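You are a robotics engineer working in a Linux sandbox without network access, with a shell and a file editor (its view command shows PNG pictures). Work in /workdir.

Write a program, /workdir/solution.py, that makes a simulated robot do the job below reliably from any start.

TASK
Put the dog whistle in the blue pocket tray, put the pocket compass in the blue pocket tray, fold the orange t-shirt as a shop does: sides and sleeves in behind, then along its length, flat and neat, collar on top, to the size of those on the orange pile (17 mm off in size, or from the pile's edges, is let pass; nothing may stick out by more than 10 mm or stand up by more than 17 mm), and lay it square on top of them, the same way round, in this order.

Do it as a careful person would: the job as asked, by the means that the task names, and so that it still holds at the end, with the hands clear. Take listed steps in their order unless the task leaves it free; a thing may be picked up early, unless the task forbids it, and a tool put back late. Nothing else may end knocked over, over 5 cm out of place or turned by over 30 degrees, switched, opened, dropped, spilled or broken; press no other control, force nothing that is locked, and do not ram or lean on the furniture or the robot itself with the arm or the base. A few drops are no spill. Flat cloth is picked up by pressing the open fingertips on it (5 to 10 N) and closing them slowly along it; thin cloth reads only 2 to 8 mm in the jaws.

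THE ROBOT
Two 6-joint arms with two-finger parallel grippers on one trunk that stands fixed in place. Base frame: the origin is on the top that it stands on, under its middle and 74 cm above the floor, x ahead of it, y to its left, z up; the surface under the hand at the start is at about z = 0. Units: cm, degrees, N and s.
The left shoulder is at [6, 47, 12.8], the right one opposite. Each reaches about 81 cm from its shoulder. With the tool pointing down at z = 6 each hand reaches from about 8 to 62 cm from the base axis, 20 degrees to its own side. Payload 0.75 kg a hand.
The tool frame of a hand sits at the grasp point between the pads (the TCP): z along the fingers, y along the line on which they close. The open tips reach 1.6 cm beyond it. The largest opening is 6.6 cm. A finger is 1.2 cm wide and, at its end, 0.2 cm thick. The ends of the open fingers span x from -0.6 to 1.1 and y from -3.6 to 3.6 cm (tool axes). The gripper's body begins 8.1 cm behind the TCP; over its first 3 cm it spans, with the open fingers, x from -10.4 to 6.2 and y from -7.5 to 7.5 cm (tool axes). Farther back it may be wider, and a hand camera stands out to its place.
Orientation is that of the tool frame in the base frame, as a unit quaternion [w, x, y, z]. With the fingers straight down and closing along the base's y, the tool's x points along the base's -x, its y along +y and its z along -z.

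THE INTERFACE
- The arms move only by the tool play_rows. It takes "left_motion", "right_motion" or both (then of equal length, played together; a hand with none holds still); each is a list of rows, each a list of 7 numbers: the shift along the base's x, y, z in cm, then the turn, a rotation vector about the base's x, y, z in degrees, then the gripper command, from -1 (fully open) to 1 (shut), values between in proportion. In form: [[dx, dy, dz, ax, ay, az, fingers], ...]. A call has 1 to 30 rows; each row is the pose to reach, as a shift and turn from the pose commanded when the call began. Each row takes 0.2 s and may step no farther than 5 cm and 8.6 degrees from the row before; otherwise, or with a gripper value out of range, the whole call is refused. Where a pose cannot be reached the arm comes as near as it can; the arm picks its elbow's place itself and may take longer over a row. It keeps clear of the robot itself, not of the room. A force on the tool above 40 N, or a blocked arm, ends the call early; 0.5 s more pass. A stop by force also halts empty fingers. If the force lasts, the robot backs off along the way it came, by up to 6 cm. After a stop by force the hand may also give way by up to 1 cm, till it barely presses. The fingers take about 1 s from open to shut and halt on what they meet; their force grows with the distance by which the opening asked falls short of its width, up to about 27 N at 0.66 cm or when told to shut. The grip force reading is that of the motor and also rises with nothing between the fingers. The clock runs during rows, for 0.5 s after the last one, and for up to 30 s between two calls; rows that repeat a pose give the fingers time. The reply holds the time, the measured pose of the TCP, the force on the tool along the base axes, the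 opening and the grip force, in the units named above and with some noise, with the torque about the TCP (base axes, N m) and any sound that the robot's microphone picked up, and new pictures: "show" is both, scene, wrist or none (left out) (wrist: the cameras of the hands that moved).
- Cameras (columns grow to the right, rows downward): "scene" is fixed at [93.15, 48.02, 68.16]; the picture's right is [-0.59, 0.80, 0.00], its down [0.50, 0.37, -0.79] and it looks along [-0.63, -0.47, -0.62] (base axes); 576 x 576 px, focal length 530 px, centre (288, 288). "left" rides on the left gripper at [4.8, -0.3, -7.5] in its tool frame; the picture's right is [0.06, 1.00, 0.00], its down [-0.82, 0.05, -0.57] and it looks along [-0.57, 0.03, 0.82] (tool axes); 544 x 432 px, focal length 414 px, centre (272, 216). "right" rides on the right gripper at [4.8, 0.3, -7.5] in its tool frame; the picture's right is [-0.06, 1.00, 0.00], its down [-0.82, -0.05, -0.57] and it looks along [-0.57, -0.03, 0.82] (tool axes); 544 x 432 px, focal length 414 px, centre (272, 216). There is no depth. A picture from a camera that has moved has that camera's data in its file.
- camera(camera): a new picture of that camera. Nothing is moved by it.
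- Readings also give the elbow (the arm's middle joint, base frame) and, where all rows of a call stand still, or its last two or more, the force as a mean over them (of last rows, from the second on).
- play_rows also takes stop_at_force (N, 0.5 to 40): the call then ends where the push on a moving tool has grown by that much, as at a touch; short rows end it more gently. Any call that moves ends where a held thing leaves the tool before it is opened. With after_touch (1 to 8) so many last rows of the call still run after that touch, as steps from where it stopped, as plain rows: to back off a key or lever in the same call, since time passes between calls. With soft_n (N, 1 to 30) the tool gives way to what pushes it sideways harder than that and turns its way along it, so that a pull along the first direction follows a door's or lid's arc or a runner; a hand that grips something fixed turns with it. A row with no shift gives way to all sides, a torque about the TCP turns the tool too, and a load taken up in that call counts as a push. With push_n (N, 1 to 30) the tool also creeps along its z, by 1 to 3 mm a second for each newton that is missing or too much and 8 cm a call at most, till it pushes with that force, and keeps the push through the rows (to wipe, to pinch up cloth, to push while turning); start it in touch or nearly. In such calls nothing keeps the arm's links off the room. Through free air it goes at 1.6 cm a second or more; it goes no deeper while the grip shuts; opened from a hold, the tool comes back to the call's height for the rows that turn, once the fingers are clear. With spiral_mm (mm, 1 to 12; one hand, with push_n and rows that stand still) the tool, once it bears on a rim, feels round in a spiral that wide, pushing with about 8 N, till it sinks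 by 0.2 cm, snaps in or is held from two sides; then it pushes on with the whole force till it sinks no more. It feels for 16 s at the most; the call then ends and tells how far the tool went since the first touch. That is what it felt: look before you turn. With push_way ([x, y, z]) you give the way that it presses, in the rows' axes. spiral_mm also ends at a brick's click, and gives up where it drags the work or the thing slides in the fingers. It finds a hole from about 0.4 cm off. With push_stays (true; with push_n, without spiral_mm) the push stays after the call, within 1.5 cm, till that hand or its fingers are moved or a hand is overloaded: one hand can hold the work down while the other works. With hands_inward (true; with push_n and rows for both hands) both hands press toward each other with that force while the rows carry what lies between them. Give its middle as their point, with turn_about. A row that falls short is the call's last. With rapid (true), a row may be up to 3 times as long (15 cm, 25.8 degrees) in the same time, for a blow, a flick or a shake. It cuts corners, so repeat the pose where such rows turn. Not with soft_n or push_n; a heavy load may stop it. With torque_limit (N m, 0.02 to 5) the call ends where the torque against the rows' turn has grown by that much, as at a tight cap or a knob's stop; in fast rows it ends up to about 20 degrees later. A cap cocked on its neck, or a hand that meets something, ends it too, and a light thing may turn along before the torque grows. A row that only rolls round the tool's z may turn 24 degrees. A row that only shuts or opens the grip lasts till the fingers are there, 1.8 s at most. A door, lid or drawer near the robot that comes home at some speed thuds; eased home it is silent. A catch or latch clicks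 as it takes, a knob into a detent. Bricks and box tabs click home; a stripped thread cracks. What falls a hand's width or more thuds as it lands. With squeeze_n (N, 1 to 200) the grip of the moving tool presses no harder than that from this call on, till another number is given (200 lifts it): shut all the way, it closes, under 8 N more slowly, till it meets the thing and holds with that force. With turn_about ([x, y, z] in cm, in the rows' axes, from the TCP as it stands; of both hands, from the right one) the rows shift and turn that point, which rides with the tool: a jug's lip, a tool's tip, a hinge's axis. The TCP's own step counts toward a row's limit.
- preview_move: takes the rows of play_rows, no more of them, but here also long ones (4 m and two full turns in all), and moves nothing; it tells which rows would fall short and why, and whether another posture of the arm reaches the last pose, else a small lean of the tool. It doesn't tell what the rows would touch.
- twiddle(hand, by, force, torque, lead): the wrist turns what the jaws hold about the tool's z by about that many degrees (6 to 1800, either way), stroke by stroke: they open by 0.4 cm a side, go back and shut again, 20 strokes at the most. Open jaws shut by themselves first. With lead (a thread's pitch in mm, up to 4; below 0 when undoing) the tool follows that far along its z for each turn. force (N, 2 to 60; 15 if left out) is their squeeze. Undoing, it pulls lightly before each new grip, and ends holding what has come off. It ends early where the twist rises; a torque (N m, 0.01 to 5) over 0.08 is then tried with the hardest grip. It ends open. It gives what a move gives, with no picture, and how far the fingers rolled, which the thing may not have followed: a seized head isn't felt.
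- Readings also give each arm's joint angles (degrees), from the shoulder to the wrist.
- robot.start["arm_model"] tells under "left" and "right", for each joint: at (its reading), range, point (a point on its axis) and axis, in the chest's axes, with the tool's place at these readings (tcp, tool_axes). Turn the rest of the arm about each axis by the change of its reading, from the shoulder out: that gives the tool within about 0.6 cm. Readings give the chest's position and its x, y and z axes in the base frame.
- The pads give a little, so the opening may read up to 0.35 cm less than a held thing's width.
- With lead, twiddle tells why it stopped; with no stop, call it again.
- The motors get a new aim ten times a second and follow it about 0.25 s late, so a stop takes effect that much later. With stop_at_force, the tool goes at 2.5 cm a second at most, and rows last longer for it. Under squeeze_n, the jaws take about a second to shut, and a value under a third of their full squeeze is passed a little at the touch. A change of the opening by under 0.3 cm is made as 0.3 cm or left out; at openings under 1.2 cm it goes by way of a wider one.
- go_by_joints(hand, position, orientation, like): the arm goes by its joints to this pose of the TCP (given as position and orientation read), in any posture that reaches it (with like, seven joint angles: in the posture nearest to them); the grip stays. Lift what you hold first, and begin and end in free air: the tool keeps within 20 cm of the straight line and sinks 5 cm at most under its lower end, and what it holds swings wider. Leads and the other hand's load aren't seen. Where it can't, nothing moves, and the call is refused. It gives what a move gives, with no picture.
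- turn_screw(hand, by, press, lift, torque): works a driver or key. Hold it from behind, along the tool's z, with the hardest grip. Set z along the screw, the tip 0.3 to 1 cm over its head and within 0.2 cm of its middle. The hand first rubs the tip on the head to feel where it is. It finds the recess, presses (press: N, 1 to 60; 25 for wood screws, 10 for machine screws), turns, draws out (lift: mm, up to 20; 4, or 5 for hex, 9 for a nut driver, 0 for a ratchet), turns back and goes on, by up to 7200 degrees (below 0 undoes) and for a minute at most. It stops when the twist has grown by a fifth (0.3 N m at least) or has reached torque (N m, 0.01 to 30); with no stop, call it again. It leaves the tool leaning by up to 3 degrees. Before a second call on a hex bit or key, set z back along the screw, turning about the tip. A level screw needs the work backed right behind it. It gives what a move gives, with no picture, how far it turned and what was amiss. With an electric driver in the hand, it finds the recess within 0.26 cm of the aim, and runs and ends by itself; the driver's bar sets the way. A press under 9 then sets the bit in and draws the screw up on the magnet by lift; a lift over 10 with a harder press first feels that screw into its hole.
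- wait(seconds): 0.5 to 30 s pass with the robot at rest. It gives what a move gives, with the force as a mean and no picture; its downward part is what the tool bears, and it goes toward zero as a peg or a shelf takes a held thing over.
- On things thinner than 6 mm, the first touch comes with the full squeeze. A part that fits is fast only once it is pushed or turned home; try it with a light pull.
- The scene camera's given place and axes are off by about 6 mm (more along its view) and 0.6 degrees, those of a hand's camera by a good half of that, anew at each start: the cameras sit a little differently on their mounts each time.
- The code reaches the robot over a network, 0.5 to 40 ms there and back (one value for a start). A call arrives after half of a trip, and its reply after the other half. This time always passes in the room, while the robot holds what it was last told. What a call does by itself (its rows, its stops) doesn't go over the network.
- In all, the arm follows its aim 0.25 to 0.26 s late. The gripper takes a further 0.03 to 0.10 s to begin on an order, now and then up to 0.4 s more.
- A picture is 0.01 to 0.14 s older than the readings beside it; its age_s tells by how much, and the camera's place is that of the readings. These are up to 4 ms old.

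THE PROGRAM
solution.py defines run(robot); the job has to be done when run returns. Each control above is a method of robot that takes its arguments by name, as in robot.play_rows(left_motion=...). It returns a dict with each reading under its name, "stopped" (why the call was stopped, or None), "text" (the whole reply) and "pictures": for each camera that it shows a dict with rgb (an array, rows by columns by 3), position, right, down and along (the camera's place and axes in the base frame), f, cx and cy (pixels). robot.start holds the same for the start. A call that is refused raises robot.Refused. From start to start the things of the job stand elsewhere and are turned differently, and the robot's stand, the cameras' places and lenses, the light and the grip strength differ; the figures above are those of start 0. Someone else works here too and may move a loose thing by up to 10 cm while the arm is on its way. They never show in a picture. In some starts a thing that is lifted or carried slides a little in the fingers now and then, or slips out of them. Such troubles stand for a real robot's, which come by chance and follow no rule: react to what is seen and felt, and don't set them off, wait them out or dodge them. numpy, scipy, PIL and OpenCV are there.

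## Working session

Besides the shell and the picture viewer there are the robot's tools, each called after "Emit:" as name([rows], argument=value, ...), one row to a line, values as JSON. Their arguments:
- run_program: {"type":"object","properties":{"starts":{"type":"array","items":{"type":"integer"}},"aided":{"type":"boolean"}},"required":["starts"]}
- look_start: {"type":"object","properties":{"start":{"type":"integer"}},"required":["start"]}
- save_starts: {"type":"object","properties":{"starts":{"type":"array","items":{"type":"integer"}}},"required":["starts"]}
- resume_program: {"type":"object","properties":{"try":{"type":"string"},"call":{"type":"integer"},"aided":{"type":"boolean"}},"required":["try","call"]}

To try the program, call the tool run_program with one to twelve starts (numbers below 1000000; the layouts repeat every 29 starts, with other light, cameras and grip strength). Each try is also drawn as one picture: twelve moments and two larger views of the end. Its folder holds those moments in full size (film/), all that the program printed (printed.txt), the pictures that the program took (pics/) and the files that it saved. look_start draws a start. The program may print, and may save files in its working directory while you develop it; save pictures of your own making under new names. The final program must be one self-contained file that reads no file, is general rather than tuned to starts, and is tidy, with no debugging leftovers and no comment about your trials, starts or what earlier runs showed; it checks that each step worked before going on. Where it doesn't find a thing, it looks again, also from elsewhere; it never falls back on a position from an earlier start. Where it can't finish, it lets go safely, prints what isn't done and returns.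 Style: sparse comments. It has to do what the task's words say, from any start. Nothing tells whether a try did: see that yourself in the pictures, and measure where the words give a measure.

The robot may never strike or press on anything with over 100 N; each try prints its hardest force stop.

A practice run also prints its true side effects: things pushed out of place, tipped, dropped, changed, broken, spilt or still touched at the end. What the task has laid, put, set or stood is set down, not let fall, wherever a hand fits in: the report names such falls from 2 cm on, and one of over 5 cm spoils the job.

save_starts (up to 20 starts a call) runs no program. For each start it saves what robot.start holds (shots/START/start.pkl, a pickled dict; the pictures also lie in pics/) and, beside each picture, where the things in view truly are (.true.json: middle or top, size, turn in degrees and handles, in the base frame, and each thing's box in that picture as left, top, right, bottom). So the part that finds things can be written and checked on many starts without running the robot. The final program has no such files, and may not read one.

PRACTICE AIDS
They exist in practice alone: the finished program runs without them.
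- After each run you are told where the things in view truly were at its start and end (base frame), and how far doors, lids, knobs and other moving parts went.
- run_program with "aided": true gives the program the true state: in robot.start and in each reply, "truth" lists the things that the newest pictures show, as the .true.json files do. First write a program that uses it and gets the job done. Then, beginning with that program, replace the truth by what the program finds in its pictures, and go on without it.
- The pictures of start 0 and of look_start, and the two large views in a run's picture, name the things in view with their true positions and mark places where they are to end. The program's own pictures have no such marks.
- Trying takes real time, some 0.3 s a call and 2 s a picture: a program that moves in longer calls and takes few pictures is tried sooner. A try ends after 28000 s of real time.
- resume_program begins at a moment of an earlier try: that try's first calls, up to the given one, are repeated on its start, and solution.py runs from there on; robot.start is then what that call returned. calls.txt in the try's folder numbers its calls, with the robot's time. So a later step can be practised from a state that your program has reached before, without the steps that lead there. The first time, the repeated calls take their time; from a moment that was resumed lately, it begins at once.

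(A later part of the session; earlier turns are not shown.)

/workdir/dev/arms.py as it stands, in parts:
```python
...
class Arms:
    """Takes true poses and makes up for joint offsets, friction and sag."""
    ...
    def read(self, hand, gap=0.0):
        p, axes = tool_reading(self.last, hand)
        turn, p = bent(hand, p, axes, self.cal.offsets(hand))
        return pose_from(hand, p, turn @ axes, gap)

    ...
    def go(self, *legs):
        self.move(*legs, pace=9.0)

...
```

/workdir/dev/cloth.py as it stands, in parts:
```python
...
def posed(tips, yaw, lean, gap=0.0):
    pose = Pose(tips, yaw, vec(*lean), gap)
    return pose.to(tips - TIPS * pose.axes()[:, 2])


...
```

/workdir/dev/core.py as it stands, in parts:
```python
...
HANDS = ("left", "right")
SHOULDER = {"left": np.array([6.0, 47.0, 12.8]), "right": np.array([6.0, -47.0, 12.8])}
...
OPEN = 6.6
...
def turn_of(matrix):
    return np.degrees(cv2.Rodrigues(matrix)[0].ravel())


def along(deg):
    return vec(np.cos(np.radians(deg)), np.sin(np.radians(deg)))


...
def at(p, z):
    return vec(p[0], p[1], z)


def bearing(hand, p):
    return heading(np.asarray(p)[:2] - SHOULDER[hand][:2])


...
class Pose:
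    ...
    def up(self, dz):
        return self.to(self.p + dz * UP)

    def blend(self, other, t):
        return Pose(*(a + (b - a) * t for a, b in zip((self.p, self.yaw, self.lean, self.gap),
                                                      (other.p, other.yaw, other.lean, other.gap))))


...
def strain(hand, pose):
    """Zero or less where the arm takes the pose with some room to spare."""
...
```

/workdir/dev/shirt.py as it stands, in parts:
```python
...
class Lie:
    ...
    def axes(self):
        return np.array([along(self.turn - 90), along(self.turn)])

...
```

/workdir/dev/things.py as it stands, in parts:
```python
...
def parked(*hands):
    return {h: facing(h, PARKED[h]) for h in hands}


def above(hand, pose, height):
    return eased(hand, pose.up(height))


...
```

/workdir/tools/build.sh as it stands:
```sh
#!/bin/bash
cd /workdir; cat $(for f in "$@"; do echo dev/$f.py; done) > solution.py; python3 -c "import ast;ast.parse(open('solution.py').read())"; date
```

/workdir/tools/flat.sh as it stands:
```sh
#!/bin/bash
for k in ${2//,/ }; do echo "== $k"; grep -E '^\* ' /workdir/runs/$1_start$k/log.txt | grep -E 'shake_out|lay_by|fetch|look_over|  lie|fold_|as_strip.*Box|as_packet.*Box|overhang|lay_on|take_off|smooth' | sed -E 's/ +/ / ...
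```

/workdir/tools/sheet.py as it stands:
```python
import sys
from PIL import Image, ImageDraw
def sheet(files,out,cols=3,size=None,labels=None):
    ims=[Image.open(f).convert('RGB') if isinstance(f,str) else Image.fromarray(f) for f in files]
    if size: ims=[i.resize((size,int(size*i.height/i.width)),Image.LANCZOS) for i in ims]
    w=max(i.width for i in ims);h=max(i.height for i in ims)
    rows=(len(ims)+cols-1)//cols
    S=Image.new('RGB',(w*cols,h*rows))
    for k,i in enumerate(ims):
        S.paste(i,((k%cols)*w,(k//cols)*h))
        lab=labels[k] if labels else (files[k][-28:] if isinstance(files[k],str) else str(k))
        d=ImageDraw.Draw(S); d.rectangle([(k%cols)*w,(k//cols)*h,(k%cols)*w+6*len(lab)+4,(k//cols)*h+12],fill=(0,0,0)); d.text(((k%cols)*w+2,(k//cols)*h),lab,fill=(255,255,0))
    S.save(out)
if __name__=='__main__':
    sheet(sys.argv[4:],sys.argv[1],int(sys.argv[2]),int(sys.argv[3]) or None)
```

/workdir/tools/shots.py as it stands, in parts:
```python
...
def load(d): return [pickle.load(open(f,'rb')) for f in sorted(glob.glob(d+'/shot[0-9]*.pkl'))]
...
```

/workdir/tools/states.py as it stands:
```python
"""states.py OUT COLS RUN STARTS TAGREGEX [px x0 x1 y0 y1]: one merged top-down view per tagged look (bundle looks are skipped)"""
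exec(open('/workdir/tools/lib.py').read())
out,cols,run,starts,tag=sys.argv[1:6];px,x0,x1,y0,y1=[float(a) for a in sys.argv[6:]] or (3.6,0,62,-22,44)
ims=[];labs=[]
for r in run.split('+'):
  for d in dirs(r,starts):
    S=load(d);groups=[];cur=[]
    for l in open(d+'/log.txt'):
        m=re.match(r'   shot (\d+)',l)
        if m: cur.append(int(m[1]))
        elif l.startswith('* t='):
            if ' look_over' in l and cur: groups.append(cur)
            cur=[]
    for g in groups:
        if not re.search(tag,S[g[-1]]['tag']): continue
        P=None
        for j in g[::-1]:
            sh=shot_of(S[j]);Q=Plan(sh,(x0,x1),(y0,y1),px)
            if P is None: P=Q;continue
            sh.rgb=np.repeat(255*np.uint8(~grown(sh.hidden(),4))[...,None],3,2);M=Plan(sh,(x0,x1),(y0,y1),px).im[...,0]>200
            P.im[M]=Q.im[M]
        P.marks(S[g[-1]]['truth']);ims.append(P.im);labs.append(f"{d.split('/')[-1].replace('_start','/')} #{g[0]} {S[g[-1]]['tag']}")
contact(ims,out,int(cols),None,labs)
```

View /workdir/view/a.png

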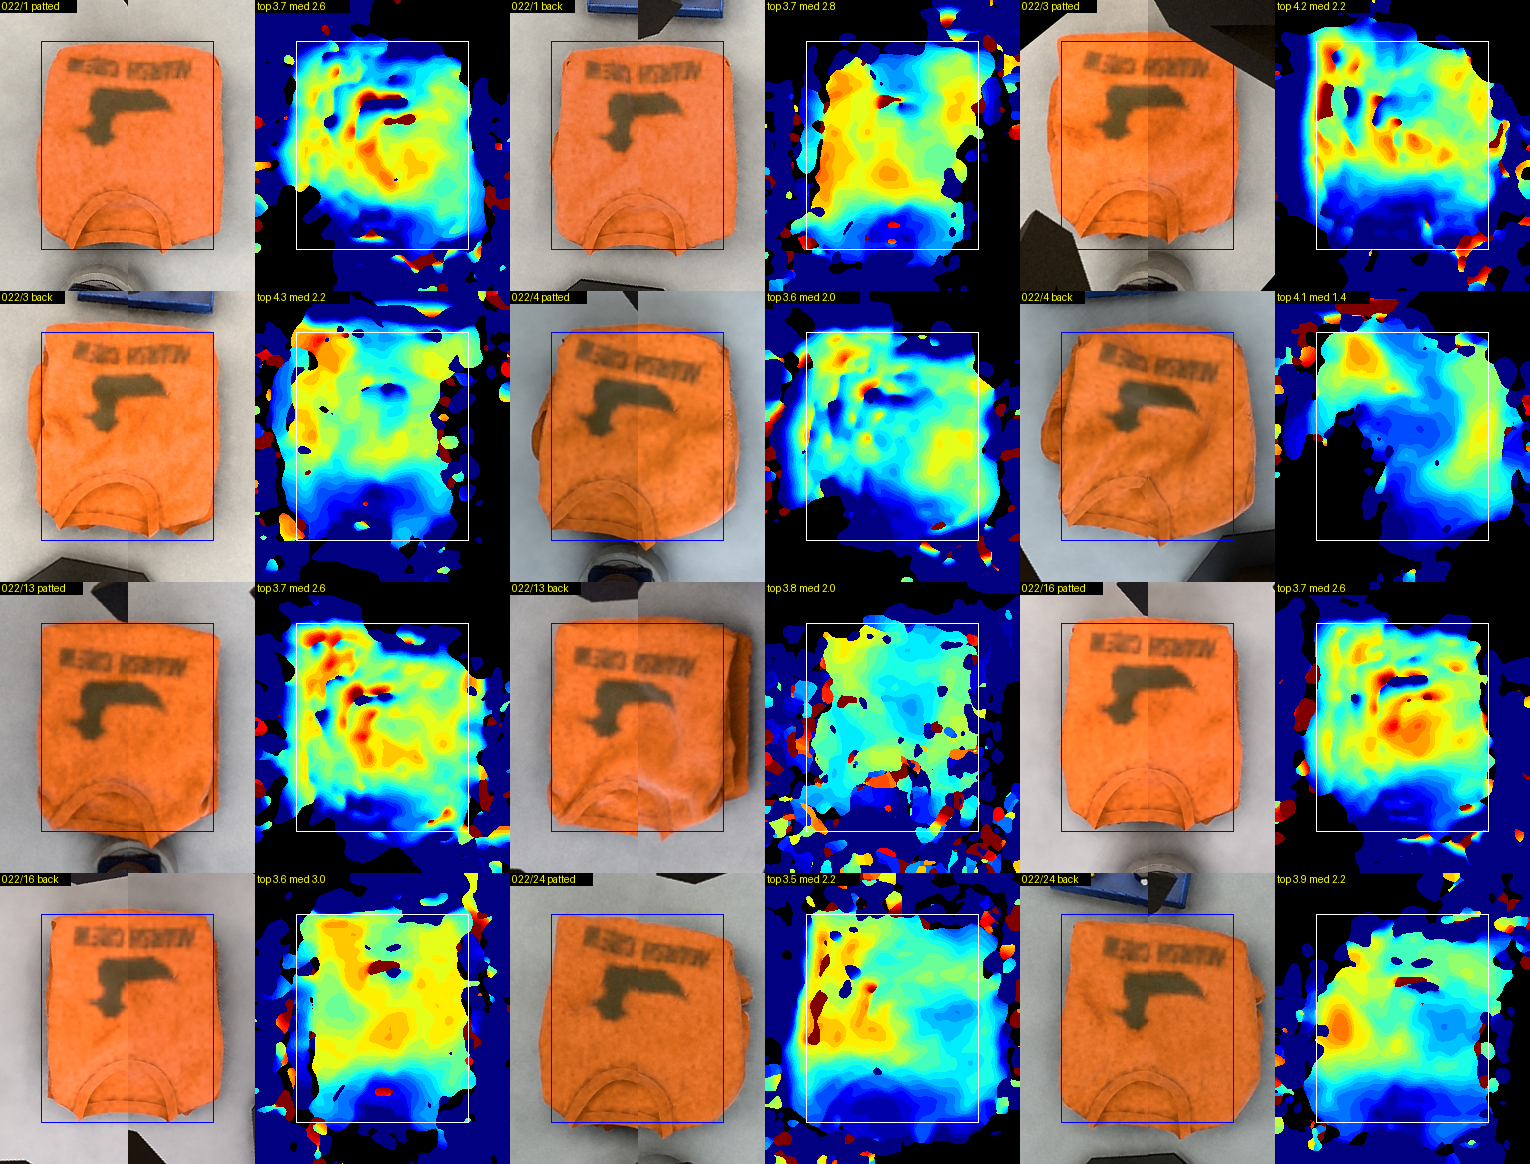

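```bash
cd /workdir; export OMP_NUM_THREADS=1; python3 tools/states.py view/a.png 8 022 7,12,14,20,23 'shake|cuffs|hem|fetch|off' 2.9 0 62 -22 44 && echo ok; W=110 tools/flat.sh 022 7,12,14,20 | cut -c1-100
```

```text
ok
== 7
(area 358 ink 0) ([30.2 21.1] 16) m0.33 h0.00
123 shake_out ([49.3 32.1]) (area 799 ink 0) ([34.3 20. ] 219) m0.32 h0.01
174 shake_out ([19.3 33. ]) (area 929 ink 0) ([38. 26.] 223) m0.52 h0.22
219 lay_by_cuffs {([19.5 37.2]) ([45.3 -0.4])} (area 1061 ink 0) ([4.4 11.3] 0) m0.56 h1.00
245 lay_by_hem {([47.3 26.7]) ([47.5 -4.1])} (area 1444 ink 0) ([55.5 3.1] 177) m0.79 h1.00
270 fold_right Lie([55.5 3.1] 177) (area 1127 ink 0) ([54.9 2.5] 180) m0.49 h0.42
300 fold_left Lie([54.9 2.6] 182) (area 747 ink 0) ([54.9 8.2] 179) m0.30 h0.46 as_strip -> ([32.9 1
327 fold_length ([32.9 1.6] -177 [43.7 18.7]) (area 382 ink 0) ([75.9 -2.3] 184) m0.39 h0.54 as_pack
387 lay_on_pile ([43.3 2.3] -175 [21.8 18.8]) ([18.9 0.5] 3 ) t=410.6 overhang ([18.9 0.5] 3 ) -> 3.
423 take_off (area 267 ink 13) ([18.9 21.4] 3) m0.18 h0.00
471 shake_out ([30.9 46.7]) FAILED the cloth is out of reach (area 432 ink 19) ([44. 51.2] 196) m0.2
510 shake_out ([39.7 24. ]) (area 1106 ink 0) ([5.4 7.1] 5) m0.59 h1.00
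561 lay_by_hem {([47.4 24.9]) ([48.9 -3.7])} (area 1434 ink 20) ([55.6 3.2] 179) m0.74 h0.99
585 shake_out ([13.1 -10.8]) (area 820 ink 1) ([10.4 -14.2] 73) m0.47 h0.59
630 shake_out ([20.8 28.2]) (area 761 ink 5) ([10.3 -13.6] 78) m0.41 h0.39
676 shake_out ([19.4 32.4]) (area 909 ink 12) ([10.9 -10.4] 65) m0.48 h0.71
723 lay_by_hem {([16.5 34.7]) ([42.7 22.5])} FAILED the cloth is out of reach (area 911 ink 12) ([11
736 lay_by_hem {([16.8 34.7]) ([42.6 22.9])} FAILED the cloth is out of reach (area 913 ink 12) ([11
749 lay_by_hem {([17. 34.8]) ([42.7 22.6])} FAILED the cloth is out of reach (area 913 ink 12) ([11.
762 shake_out ([16.9 34.7]) FAILED a hand has no cloth in it (area 924 ink 12) ([10.9 -10.2] 65) m0.
798 lay_by_hem {([16.1 34.9]) ([42.6 22.9])} FAILED the cloth is out of reach (area 923 ink 12) ([10
811 lay_by_hem {([15.7 34.5]) ([42.6 22.9])} FAILED the cloth is out of reach (area 923 ink 12) ([11
825 lay_by_hem {([15.8 34.8]) ([42.6 22.7])} FAILED the cloth is out of reach (area 923 ink 12) ([10
838 shake_out ([15.9 34.8]) (area 844 ink 0) ([34. -5.1] 134) m0.43 h0.12
== 12
(area 352 ink 0) ([21.5 21.6] 3) m0.32 h0.00
110 shake_out ([42.2 28.4]) (area 446 ink 0) ([59.5 8.4] 180) m0.31 h0.67
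160 shake_out ([21.1 35.6]) (area 512 ink 0) ([31.5 13.2] 189) m0.31 h0.00
205 shake_out ([18.9 36.1]) (area 705 ink 0) ([61.2 5.2] 174) m0.41 h0.69
248 shake_out ([33. -8.1]) (area 1144 ink 21) ([41.4 26.2] 221) m0.57 h0.38
291 shake_out ([48.5 -0.2]) (area 887 ink 0) ([34.7 27.9] 229) m0.50 h0.25
338 shake_out ([18.5 -15.1]) (area 889 ink 17) ([36.6 -5.7] 130) m0.43 h0.28
387 shake_out ([42.8 21. ]) (area 994 ink 2) ([58.7 16.5] 183) m0.50 h0.71
430 shake_out ([45.4 1.5]) (area 888 ink 19) ([10.2 -10.1] 64) m0.46 h0.73
474 lay_by_hem {([17.8 33.7]) ([43.4 21.3])} FAILED the cloth is out of reach (area 884 ink 19) ([10
486 lay_by_hem {([17.6 33.7]) ([43.5 21.8])} FAILED the cloth is out of reach (area 883 ink 20) ([10
499 lay_by_hem {([17.7 33.7]) ([43.5 21.6])} FAILED the cloth is out of reach (area 885 ink 20) ([10
513 shake_out ([17.8 33.7]) (area 773 ink 14) ([8.6 -11.5] 68) m0.39 h0.61
559 shake_out ([16.8 33.4]) (area 899 ink 16) ([9.4 -12.2] 66) m0.45 h0.74
603 lay_by_hem {([13.6 31.2]) ([40.3 21.1])} FAILED the cloth is out of reach (area 896 ink 16) ([9.
== 14
(area 353 ink 0) ([23.8 25. ] 6) m0.32 h0.00
110 shake_out ([44.4 32.8]) (area 815 ink 0) ([60.6 13.1] 180) m0.36 h0.58
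158 shake_out ([19.1 38.5]) (area 752 ink 0) ([35.2 30.2] 225) m0.47 h0.15
202 shake_out ([18.7 41.4]) FAILED a hand has no cloth in it (area 753 ink 0) ([35.2 30.2] 225) m0.4
235 shake_out ([18.3 -7.4]) FAILED a hand has no cloth in it (area 482 ink 0) ([70.9 24.5] 175) m0.3
270 shake_out ([43.3 25. ]) (area 1029 ink 23) ([40.6 30.1] 222) m0.56 h0.17
321 shake_out ([39.4 2.4]) (area 1030 ink 0) ([39.7 31.7] 221) m0.51 h0.26
368 lay_by_cuffs {([15.7 36.5]) ([46.7 4.9])} (area 867 ink 0) ([58.2 20.3] 181) m0.41 h0.74
393 shake_out ([17. 39.2]) FAILED an arm was stopped (area 858 ink 0) ([58.6 21.6] 182) m0.46 h0.73
414 shake_out ([17.4 39.4]) FAILED an arm was stopped (area 858 ink 0) ([58.6 21.7] 182) m0.46 h0.74
434 shake_out ([17.3 39.3]) FAILED an arm was stopped (area 860 ink 0) ([58.6 21.8] 183) m0.45 h0.72
453 shake_out ([42.7 6. ]) (area 905 ink 0) ([7.2 -4.2] 58) m0.50 h0.69
499 lay_by_hem {([17. 40.3]) ([41.3 25.7])} FAILED the cloth is out of reach (area 904 ink 0) ([7.3 
511 lay_by_hem {([17. 40.2]) ([41.7 26.3])} FAILED the cloth is out of reach (area 903 ink 0) ([7.4 
524 lay_by_hem {([17.1 40.4]) ([41.7 26.1])} FAILED the cloth is out of reach (area 904 ink 0) ([7.3
== 20
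(area 359 ink 0) ([31.8 19.5] 17) m0.35 h0.00
118 shake_out ([50.7 31. ]) (area 1124 ink 29) ([5.7 13.5] 1) m0.60 h0.99
168 lay_by_hem {([47.4 29.2]) ([48.7 -1.4])} (area 1357 ink 12) ([53.2 5.8] 177) m0.71 h0.88
194 shake_out ([10.7 -8.9]) (area 693 ink 0) ([1.3 -3.5] 47) m0.39 h0.48
240 shake_out ([19.8 38.3]) (area 831 ink 0) ([36.4 1.2] 136) m0.48 h0.16
284 lay_by_cuffs {([43.9 28.1]) ([18.5 -10.4])} (area 1049 ink 0) ([6.4 15. ] 1) m0.60 h1.00
317 lay_by_hem {([49.5 31.2]) ([49.1 0.5])} (area 1367 ink 21) ([53.5 3.8] 176) m0.70 h0.98
345 shake_out ([11.1 -8.5]) (area 1187 ink 18) ([19.5 -7.2] 76) m0.51 h0.73
390 lay_by_hem {([18.3 37.4]) ([44.7 30.7])} FAILED the cloth is out of reach (area 1159 ink 16) ([1
404 shake_out ([19. 37.5]) (area 854 ink 0) ([38.3 -1.6] 149) m0.44 h0.00
451 lay_by_cuffs {([40.3 25.7]) ([18.4 -11.7])} (area 877 ink 0) ([58.8 12.4] 179) m0.43 h0.77
479 shake_out ([17.4 37.7]) FAILED an arm was stopped (area 879 ink 0) ([58.9 11.9] 178) m0.43 h0.79
499 shake_out ([17.4 37.6]) FAILED an arm was stopped (area 878 ink 0) ([58.9 11.8] 178) m0.43 h0.79
519 shake_out ([17.9 37.7]) (area 958 ink 0) ([58.9 9.4] 178) m0.47 h0.76
563 shake_out ([42.1 -4.3]) (area 815 ink 0) ([31.1 -3.3] 127) m0.40 h0.29
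```

View /workdir/view/a.png

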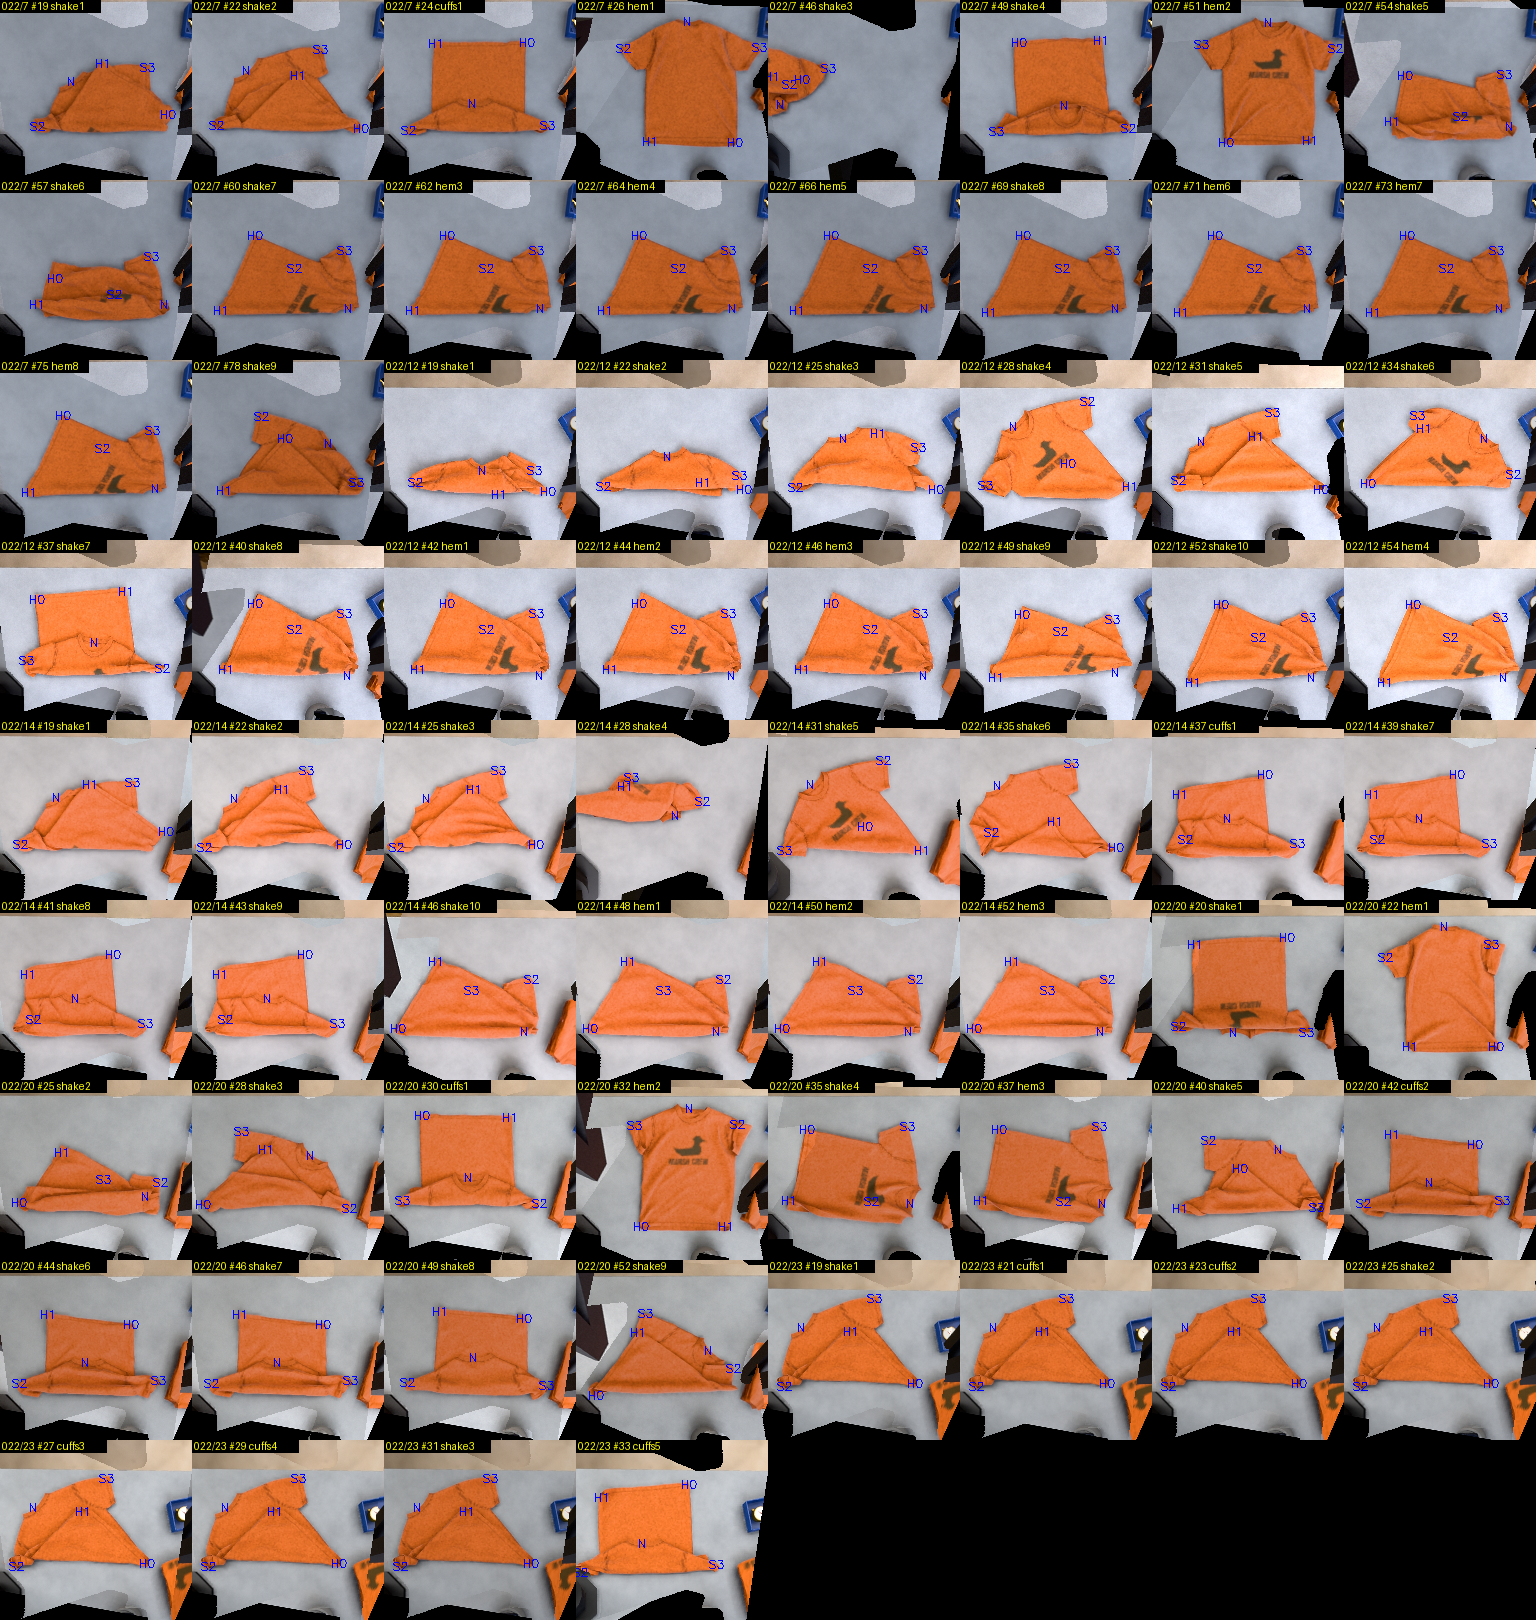

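```bash
cd /workdir; for k in 14 20 23; do echo == $k; grep -B2 -E 'STOP' runs/022_start$k/log.txt | cut -c1-200 | grep -v shot | head -14; done; grep -h -E "STOP|out of reach" runs/022_start*/log.txt | grep -v '^\*' | sed -E 's/[0-9.]+/N/g' | cut -c1-150 | sort | uniq -c | sort -rn | head -20; head -c 600 runs/022_start14/calls.txt
```

```text
== 14
== 20
== 23
 t=150.9 r=605 move l p=[19.6 39.8  2.9] e=[ 0.3 -0.   0.3] tr=[-0.1  0.3  0.5] F=[3. 0. 5.] w=0.22 | r p=[18.8 -5.1  2.9] e=[-0.2 -0.1  0.3] tr=[0.3 0.3 0.8] F=[ -3. -12.   0.] w=0.17
 t=152.9 r=625 move l p=[19.4 39.8  2.7] e=[0. 0. 0.] tr=[-0.1  0.3  0.5] F=[-1.  1.  0.] w=1.82 | r p=[18.8 -5.1  2.8] e=[0. 0. 0.] tr=[0.3 0.3 0.8] F=[-1. -3. -0.] w=1.76
   STOP stopped in row 2 (left hand): the arm was blocked (arm near the robot's body); the commanded pose is now the measured one
     18     left hand out of reach, approached as far as the arm can: row N (row N: the arm would meet the robot's body; short by N cm and N degrees)
      2     left hand out of reach, approached as far as the arm can: row N (row N: joint N at its end (N is at the shoulder); short by N cm and N degrees)
      1    STOP stopped in row N (left hand): the arm was blocked (arm near the robot's body); the commanded pose is now the measured one
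      1     right hand out of reach, approached as far as the arm can: row N (row N: joint N at its end (N is at the shoulder); short by N cm and N degrees)
1 1.4 s play_rows
2 2.4 s wait
3 2.4 s camera
4 2.6 s camera
5 5.2 s play_rows
6 6.3 s wait
7 6.3 s camera
8 6.4 s camera
9 8.1 s play_rows
10 9.1 s wait
11 9.2 s camera
12 9.3 s camera
13 12.1 s play_rows
14 13.2 s wait
15 13.2 s camera
16 13.3 s camera
17 13.4 s camera
18 14.8 s play_rows
19 15.9 s wait
20 15.9 s camera
21 18.9 s play_rows
22 20.2 s play_rows
23 21.3 s wait
24 21.3 s camera
25 24.1 s play_rows
26 56.5 s play_rows
27 57.5 s wait
28 57.5 s camera
29 61.9 s play_rows
30 62.9 s wait
31 62.9 s camera
32 65.0 s play_rows
33 66.0 s wait
34 66.0 s camera
35 69.7 s play_rows
36 70.6 
```

```bash
cd /workdir; cat tools/mock.py tools/mock2.py /tmp/t17.py /tmp/t18.py; python3 -c "
import pickle
L=pickle.load(open('tools/layouts.pkl','rb'))
print(L[0])"
```

```text
"""Kinematic stand-in for the robot: checks row limits and reach. Pictures are the start's scene picture warped on the table plane."""
import pickle, json, numpy as np, sys, runpy, time, cv2
from scipy.spatial.transform import Rotation as Rot
class Mock:
    class Refused(Exception): pass
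    def __init__(s,k,G):
        s.start=pickle.load(open(f'/workdir/shots/{k}/start.pkl','rb')); s.G=G
        s.start['truth']=json.load(open(f'/workdir/shots/{k}/pics/000_scene.true.json'))['things']
        s.st={k:v for k,v in s.start.items() if k!='pictures'}
    def camera(s,camera):
        pic=s.start['pictures'][camera]
        if camera!='scene':
            p0,A0=s.G['tool_reading'](s.start,camera);p,A=s.G['tool_reading'](s.st,camera);R=A@A0.T
            pic={**pic,'position':p+R@(pic['position']-p0),**{k:R@pic[k] for k in('right','down','along')}}
            c=s.G['Shot'](camera,{**s.st,'pictures':{camera:pic}}).given;sc=s.G['Shot']('scene',s.start)
            u=np.clip(sc.given.pixel(c.ground(np.stack(np.mgrid[:432,:544][::-1],-1)),0),-9,9999).astype(np.float32)
            pic['rgb']=cv2.remap(sc.rgb,u[...,0],u[...,1],cv2.INTER_LINEAR)
        return {'pictures':{camera:pic},'truth':s.start['truth']}
    def wait(s,seconds): s.st={**s.st,'clock':round(s.st['clock']+seconds,1)};return s.st
    def play_rows(s,**kw):
        st=dict(s.st); st['text']='';k=3 if kw.get('rapid') else 1
        for h in('left','right'):
            m=kw.get(h+'_motion')
            if not m: continue
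            assert len(m)<=30
            p0=np.array(st[h+'_position']);w,x,y,z=st[h+'_orientation'];r0=Rot.from_quat([x,y,z,w]);pp,rp=p0,r0
            for r in m:
                p=p0+r[:3];R=Rot.from_rotvec(r[3:6],degrees=True)*r0
                assert np.linalg.norm(p-pp)<=5*k and np.degrees((R*rp.inv()).magnitude())<=8.6*k,(h,r)
                q=s.G['pose_from'](h,p,R.as_matrix(),0); sn=s.G['strain'](h,q)
                if sn>3: print('   strain',h,round(sn),p,np.round(s.G['joints'](h,q)))
                pp,rp=p,R
            x,y,z,w=rp.as_quat(); st[h+'_position']=list(pp); st[h+'_orientation']=[w,x,y,z]; st[h+'_grip_width']=round(max(.3,3.3*(1-m[-1][6])),2); n=len(m)
        st['clock']=round(st['clock']+.2*n+.5,1); s.st=st; return st
if __name__=='__main__':
    import os; os.makedirs('/tmp/m/start%s'%sys.argv[1],exist_ok=True); os.chdir('/tmp/m/start%s'%sys.argv[1])
    G=runpy.run_path('/workdir/solution.py'); G['Calibration'].fit=lambda *a:None; G['Calibration'].tip_doubt=lambda *a:0
    G['run'](Mock(int(sys.argv[1]),G))
"""Dry run of the cloth steps on made-up outlines: exec'd with G = solution globals."""
import sys, os, runpy, numpy as np, cv2
sys.path.insert(0,'/workdir/tools')
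from mock import Mock
k=int(sys.argv[1]) if len(sys.argv)>1 else 0
os.makedirs(f'/tmp/m/start{k}',exist_ok=True); os.chdir(f'/tmp/m/start{k}')
G={'__name__':'sol'}; exec(open('/workdir/solution.py').read(),G); globals().update({a:b for a,b in G.items() if a!='__name__'})
G['Calibration'].fit=lambda *a:None
G['state']=lambda *a:None
def fake(poly,ink=20):
    s=Sheet.__new__(Sheet); m=np.zeros(GRID.shape[:2],np.uint8)
    cv2.fillPoly(m,[np.int32(np.round((poly-CORNER)/CELL))[:,::-1]],1)
    s.cells=m>0; s.points,s.normals,_=resampled(poly); s.ink=ink; s.gaps=np.array([[-99,0.]]); s.front=61; s.area=m.sum()*CELL**2
    return s
FULL=np.vstack([HALF,HALF[-2:0:-1]*(-1,1)])
def fresh(): return Arms(Spy(Mock(k,G)))
exec(open('/workdir/tools/mock2.py').read())
import time,pickle
G['log']=lambda *a:None
L=pickle.load(open('/workdir/tools/layouts.pkl','rb'))
def T(name,f):
    A=fresh();A.obstacles={'pile':(pile,4.2),'tray':(tray,2.8)};A.go(parked(*HANDS));t=time.time()
    try: f(A);return name+' ok'
    except Exception as e: return name+' FAIL '+repr(e)
for K in map(int,sys.argv[2].split(',')):
    if K not in L or None in L[K]: continue
    pile,tray=(Box(**b) for b in L[K]);pile=replace(pile.toward(vec(1,0)),size=PILE)
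    site=Site(pile,tray,{12:54,13:47,14:57,20:56,23:51}.get(K,61.5));lie=site.spread();bench=site.bench()
    out=[T('right',lambda A:fold_right(A,site,fake(lie.place(FULL)),lie))]
    half=np.vstack([HALF,[(-8.8,43),(-8.8,2),(-5.4,0),(-3,1)]])
    out.append(T('left',lambda A:fold_left(A,site,fake(bench.place(half)),bench)))
    sh=fake(bench.place(np.array([(5.4,0),(8.8,2),(8.8,44),(-8.8,44),(-8.8,2),(-5.4,0)])));strip=as_strip(sh,site)
    out.append(T('len',lambda A:fold_length(A,site,sh,strip)))
    sh=fake(bench.place(np.array([(5.4,0),(9.3,2),(9.3,21.5),(-9.3,21.5),(-9.3,2),(-5.4,0)])));packet=as_packet(sh,site)
    g=Box(packet.point(packet.size[0]/2+14,0),-packet.axis,PILE)
    stops=[pile,*route(pile,g,[tray,packet])];cl=min(clearance(between(a,b,t),[tray,packet]) for a,b in zip(stops,stops[1:]) for t in np.linspace(.1,1,12))
    out.append(T('slide',lambda A:slide_pile(A,pile,g,[tray,packet])))
    out.append(T('lay',lambda A:(A.obstacles.pop('pile'),lay_on_pile(A,sh,packet,g))))
    print(K,pile.centre,tray.centre,'y_c',lie.top[1],'clear %.1f'%cl,[o for o in out if 'ok' not in o],flush=True)
exec(open('/workdir/tools/mock2.py').read())
import time,pickle
G['state']=lambda *a:None
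L=pickle.load(open('/workdir/tools/layouts.pkl','rb'))
pile,tray=(Box(**b) for b in L[0]);pile=replace(pile.toward(vec(1,0)),size=PILE);site=Site(pile,tray,61.5)
def T(name,f):
    A=fresh();A.obstacles={'pile':(pile,4.2),'tray':(tray,2.8)};A.go(parked(*HANDS));t=time.time()
    try: f(A);print(name+' ok',round(time.time()-t))
    except Exception as e: traceback.print_exc()
g=Box(vec(20,1.5),vec(1,0),PILE)
far=Lie(vec(6,10),0);sh=fake(far.place(FULL))
T('hem',lambda A:lay_by_hem(A,site,flat_hem(sh,far)))
T('cuffs',lambda A:lay_by_cuffs(A,site,spread_cuffs(A,sh,far)))
near=site.spread();s2=fake(near.place(FULL),0)
print(as_spread(s2,site))
T('hem near',lambda A:lay_by_hem(A,site,flat_hem(s2,near)))
T('ends',lambda A:print([e.edge for e in loose_ends(A,s2,True)]))
T('shake',lambda A:shake_out(A,site,loose_ends(A,s2,True)[0]))
T('fetch',lambda A:fetch(A,sh))
T('over',lambda A:overhang(A,g))
T('pat',lambda A:pat(A,g,[(5, 7), (-1, 7), (-1, -7), (5, -7)],4))
T('back',lambda A:slide_pile(A,g,pile,[tray],5.6))
T('off',lambda A:take_off(A,replace(site,pile=g)))
({'centre': array([ 24.2, -27.4]), 'axis': array([ 0.97437006, -0.22495105]), 'size': array([22.9, 18.9])}, {'centre': array([ 51.2, -25.1]), 'axis': array([0.32556815, 0.94551858]), 'size': array([15., 10.])})
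```

```bash
cd /workdir; for k in 14 20; do echo == $k; grep -B1 -E 'meet the robot' runs/022_start$k/log.txt | grep -v '^--' | cut -c1-170 | head -8; done; echo; grep -B1 -E 'joint . at' runs/022_start*/log.txt | cut -c1-220; echo; grep -A40 -m1 STOP runs/022_start23/log.txt | cut -c1-140 | head -24; python3 - <<'E'
import pickle,json
s=pickle.load(open('/workdir/shots/0/start.pkl','rb'))
for j in s['arm_model']['left']['joints']: print(j)
E
```

```text
== 14
 t=208.9 r=1069 push l p=[19.3 40.2  3.1] e=[0. 0. 0.] tr=[ 1.  -0.5 -0.2] F=[2. 2. 7.] w=4.26
    left hand out of reach, approached as far as the arm can: row 1 (row 1: the arm would meet the robot's body; short by 1.6 cm and 0.0 degrees)
 t=401.6 r=1962 move l p=[18.3 38.5  6.2] e=[0. 0. 0.] tr=[ 2.  -1.9 -0.4] F=[ 1. -0.  7.] w=4.22 | r p=[ 23.7 -40.4  32.6] e=[0. 0. 0.] tr=[3.8 3.  3. ] F=[-1. -2. -1.] 
    left hand out of reach, approached as far as the arm can: row 17 (row 17: the arm would meet the robot's body; short by 1.7 cm and 0.0 degrees)
 t=402.4 r=1963 push l p=[18.2 38.5  5.6] e=[0. 0. 0.] tr=[ 2.  -1.9 -0.4] F=[0. 1. 6.] w=4.22
    left hand out of reach, approached as far as the arm can: row 1 (row 1: the arm would meet the robot's body; short by 1.8 cm and 0.0 degrees)
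 t=421.5 r=1987 move l p=[18.9 38.7  5. ] e=[0. 0. 0.] tr=[ 2.7 -2.1 -0.7] F=[1. 0. 6.] w=4.19 | r p=[ 23.9 -39.9  31.8] e=[0. 0. 0.] tr=[3.4 2.8 3.4] F=[7. 5. 8.] w=6.6
    left hand out of reach, approached as far as the arm can: row 10 (row 10: the arm would meet the robot's body; short by 0.5 cm and 0.0 degrees)
== 20
 t=487.0 r=2491 push l p=[18.  36.7  3.9] e=[0. 0. 0.] tr=[ 4.5 -0.9 -0.9] F=[-1.  0.  7.] w=4.24
    left hand out of reach, approached as far as the arm can: row 1 (row 1: the arm would meet the robot's body; short by 2.2 cm and 0.0 degrees)
 t=507.7 r=2522 push l p=[17.8 36.6  3.9] e=[0. 0. 0.] tr=[ 5.1 -0.9 -1.4] F=[ 0. -1.  6.] w=4.19
    left hand out of reach, approached as far as the arm can: row 1 (row 1: the arm would meet the robot's body; short by 2.2 cm and 0.0 degrees)

runs/022_start23/log.txt- t=314.9 r=1071 move l p=[ 0.4 42.8 35.6] e=[0. 0. 0.] tr=[ 1.5 -0.9 -0.5] F=[-3. -2.  9.] w=6.57 | r p=[ 23.5 -40.3  32.3] e=[0. 0. 0.] tr=[ 0.7  1.2 -0.4] F=[-4. -3. -5.] w=6.57
runs/022_start23/log.txt:    left hand out of reach, approached as far as the arm can: row 3 (row 3: joint 5 at its end (1 is at the shoulder); short by 1.6 cm and 6.0 degrees)
--
runs/022_start23/log.txt- t=317.3 r=1090 move l p=[ 1.3 42.7 35. ] e=[0. 0. 0.] tr=[ 1.5 -0.9 -0.5] F=[-4. -1.  8.] w=4.87
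runs/022_start23/log.txt:    left hand out of reach, approached as far as the arm can: row 1 (row 1: joint 5 at its end (1 is at the shoulder); short by 5.4 cm and 5.0 degrees)
--
runs/022_start28/log.txt- t=355.0 r=1764 move r p=[ 32.7 -12.9  33.6] e=[0. 0. 0.] tr=[2.9 2.4 3.3] F=[5. 7. 6.] w=6.56
runs/022_start28/log.txt:    right hand out of reach, approached as far as the arm can: row 5 (row 5: joint 6 at its end (1 is at the shoulder); short by 1.5 cm and 7.0 degrees)

   STOP stopped in row 2 (left hand): the arm was blocked (arm near the robot's body); the commanded pose is now the measured one
    left hand out of reach, approached as far as the arm can: row 2 (row 2: the arm would meet the robot's body; short by 1.0 cm and 1.0 deg
* t=110.9 shake_out Grip([40.7 29. ]) FAILED an arm was stopped
 t=154.3 r=636 move l p=[19.3 40.1 14.6] e=[-0.2  0.3  0.6] tr=[-0.   0.1  0.2] F=[ 1.  0. -6.] w=4.02
 t=155.4 r=644 move l p=[23.5 42.4 32.3] e=[-0.5  0.4  0.3] tr=[ 0.2 -0.   0.1] F=[-6.  1. -8.] w=6.59
 t=156.8 r=651 move r p=[19.1 -4.6 15.3] e=[0.3 0.5 1.3] tr=[0.2 0.1 0.3] F=[ 2. -0. -6.] w=3.98
 t=158.3 r=653 move r p=[ 24.  -39.5  33.3] e=[0.  0.5 1.3] tr=[ 0.2 -0.1 -0.2] F=[-0.  1. -6.] w=6.59
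* t=152.9 give_up_hold -> None
 t=160.8 r=656 move l p=[13.9 15.5 51.9] e=[0.1 0.5 0.1] tr=[ 0.1 -0.2  0. ] F=[ -1.   8. -17.] w=6.59 | r p=[ 24.  -40.   33.4] e=[0.  0.  
   shot 19 left shake1 t=161.9
 t=164.6 r=662 move l p=[23.4 41.4 32.4] e=[-0.6 -0.6  0.4] tr=[ 0.4 -0.  -0.1] F=[ 6. -3.  9.] w=6.59 | r p=[ 20.6 -15.3  48. ] e=[-0.  -0.
   shot 20 right shake1 t=165.7
* t=158.3 look_over [32. 10.] -> Sheet(area 913 ink 0)
*    lie Lie([40.1 32.7] 225) match 0.53 hem 0.24 Box([33.9 17.2] 91 [48. 31.])
   shirt {'centre': [29.4, 18.2, 0.7], 'size': None, 'yaw': None, 'own_corners': [[19.7, -6.1, 1.5], [37.5, 16.2, 2.6], [18.7, 38.9, 2.3], [
* t=165.7 as_spread Sheet(area 913 ink 0) -> None
 t=171.3 r=672 move l p=[20.3 40.1  7.3] e=[0. 0. 0.] tr=[ 0.4 -0.  -0.1] F=[ 0. -0.  6.] w=3.82 | r p=[47.7  6.7  4.5] e=[0. 0. 0.] tr=[ 0.
    left hand out of reach, approached as far as the arm can: row 14 (row 14: the arm would meet the robot's body; short by 2.4 cm and 0.0 d
* t=165.7 lay_by_cuffs {Grip([18.6 40.3]) Grip([49.3  6.8])} FAILED an arm was stopped
 t=172.5 r=674 move l p=[20.2 40.1 13.7] e=[-0.  -0.  -0.3] tr=[ 0.4 -0.   0. ] F=[ 1. -0. -8.] w=3.82
 t=174.0 r=676 move l p=[23.8 41.8 31.8] e=[-0.2 -0.2 -0.2] tr=[0.5 0.1 0.1] F=[ -5.   2. -10.] w=6.57
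 t=176.2 r=678 move r p=[47.7  6.6 12.7] e=[ 0.  -0.1 -1.3] tr=[ 0.2  0.  -0.3] F=[ 5.  7. -3.] w=3.84
 t=178.2 r=680 move r p=[ 24.  -39.8  32.2] e=[-0.   0.2  0.2] tr=[ 0.2 -0.1 -0.4] F=[ 2.  1. -3.] w=6.59
* t=171.3 give_up_hold -> NoneTraceback (most recent call last):
  File "<stdin>", line 3, in <module>
KeyError: 'joints'
```

```bash
cd /workdir; cat > dev/e23.py <<'E'


def run(robot):
    import pickle
    A = Arms(robot)
    A.go(parked(*HANDS))
    rng = np.random.default_rng(1)
    out = []
    while len(out) < 900:
        near = len(out) % 3
        if near < 2:
            tips = at(SHOULDER['left'][:2] + rng.uniform(12, 23) * along(rng.uniform(-95, 0)), rng.uniform(0, 3))
        else:
            tips = at(rng.uniform(9, 18) * along(rng.uniform(-30, 90)), rng.uniform(0, 6))
        b = bearing('left', tips)
        yaw = b + rng.uniform(-160, 160)
        lean = rng.uniform(-30, 48) * along(yaw) if rng.random() < 0.7 else rng.uniform(0, 40) * along(rng.uniform(0, 360))
        q = posed(tips, yaw, lean, rng.choice([0.3, 4.2]))
        if strain('left', q) > 6: continue
        p0, a0 = A.sent['left']
        poses = [A.aim['left'].blend(above('left', q, 14), t) for t in (0.33, 0.66, 1)] + [q.up(5), q]
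        rows = [[*map(float, r.p - p0), *map(float, turn_of(r.axes() @ a0.T)), float(1 - 2 * q.gap / OPEN)] for r in poses]
        try:
            text = robot.preview_move(left_motion=rows)['text']
        except robot.Refused as e:
            text = 'REF ' + str(e)
        out.append((vars(q), text[:400]))
    pickle.dump(out, open('prev.pkl', 'wb'))
E
tools/build.sh core cal arms see things shirt cloth e23
```

```text
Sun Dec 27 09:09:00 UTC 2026
```

Emit:
run_program(starts=[0], aided=true)

```text
start 0: the program ran to its end; ended at 46 s after 901 calls; force stops 0; side effects: none; picture: runs/023_start0/film.png
truly, at the start (base frame, cm): dog whistle middle [50.6, -10.0, 0.9], turned -24.0 degrees; blue pocket tray top [51.2, -25.1, 0.4], turned 71.0 degrees; pocket compass middle [43.4, 0.5, 0.9], turned -152.0 degrees; orange t-shirt middle [43.9, 33.8, 2.2], its own corners (two of the hem, then the upper outer ends) [[48.2, 31.9, 0.1], [44.6, 35.2, 2.2], [52.4, 27.4, 0.3], [46.9, 41.3, 0.1]], the middle of its top edge [34.1, 25.8, 0.4], 24% lying open; folded orange t-shirt middle [24.2, -27.4, 3.1], turned 77.0 degrees; folded orange t-shirt middle [23.3, -27.3, 1.0], turned 75.0 degrees; pocket tray middle [51.2, -25.1, 1.4], turned 71.0 degrees
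truly, at the end (base frame, cm): dog whistle middle [50.6, -10.0, 0.9], turned -24.0 degrees; blue pocket tray top [51.2, -25.1, 0.4], turned 71.0 degrees; pocket compass middle [43.4, 0.5, 0.9], turned -152.0 degrees; orange t-shirt middle [43.9, 33.8, 2.2], its own corners (two of the hem, then the upper outer ends) [[48.2, 31.9, 0.1], [44.6, 35.2, 2.2], [52.4, 27.4, 0.3], [46.9, 41.3, 0.1]], the middle of its top edge [34.1, 25.8, 0.4], 24% lying open; folded orange t-shirt middle [24.2, -27.4, 3.1], turned 77.0 degrees; folded orange t-shirt middle [23.3, -27.3, 1.0], turned 75.0 degrees; pocket tray middle [51.2, -25.1, 1.4], turned 71.0 degrees
```

```bash
cd /workdir; cat > /tmp/p1.py <<'E'
exec(open('/workdir/tools/lib.py').read())
out=pickle.load(open('/workdir/runs/023_start0/prev.pkl','rb'))
from collections import Counter
print(Counter(re.sub(r'[0-9.]+','N',t)[:230] for _,t in out).most_common(8))
E
python3 /tmp/p1.py
```

```text
[('every row is in reach', 707), ('left hand would fall short: row N, N, N (row N: joint N at its end (N is at the shoulder); short by N cm and N degrees; another posture of the arm reaches the last pose)', 75), ("left hand would fall short: row N (row N: the arm would meet the robot's body; short by N cm and N degrees; no clear posture reaches the last pose from here; it does with the tool turned by [N, N, N] degrees about the base axes)", 21), ("left hand would fall short: row N (row N: the arm would meet the robot's body; short by N cm and N degrees; no clear posture reaches the last pose from here; it does with the tool turned by [N, N, -N] degrees about the base axes)", 19), ("left hand would fall short: row N, N (row N: the arm would meet the robot's body; short by N cm and N degrees; no clear posture reaches the last pose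 from here)", 18), ("left hand would fall short: row N (row N: the arm would meet the robot's body; short by N cm and N degrees; no clear posture reaches the last pose from here; it does with the tool turned by [-N, N, N] degrees about the base axes)", 17), ("left hand would fall short: row N (row N: the arm would meet the robot's body; short by N cm and N degrees; no clear posture reaches the last pose from here; it does with the tool turned by [-N, N, -N] degrees about the base axes)", 16), ("left hand would fall short: row N, N (row N: the arm would meet the robot's body; short by N cm and N degrees; no clear posture reaches the last pose from here; it does with the tool turned by [N, N, N] degrees about the base axes", 6)]
```

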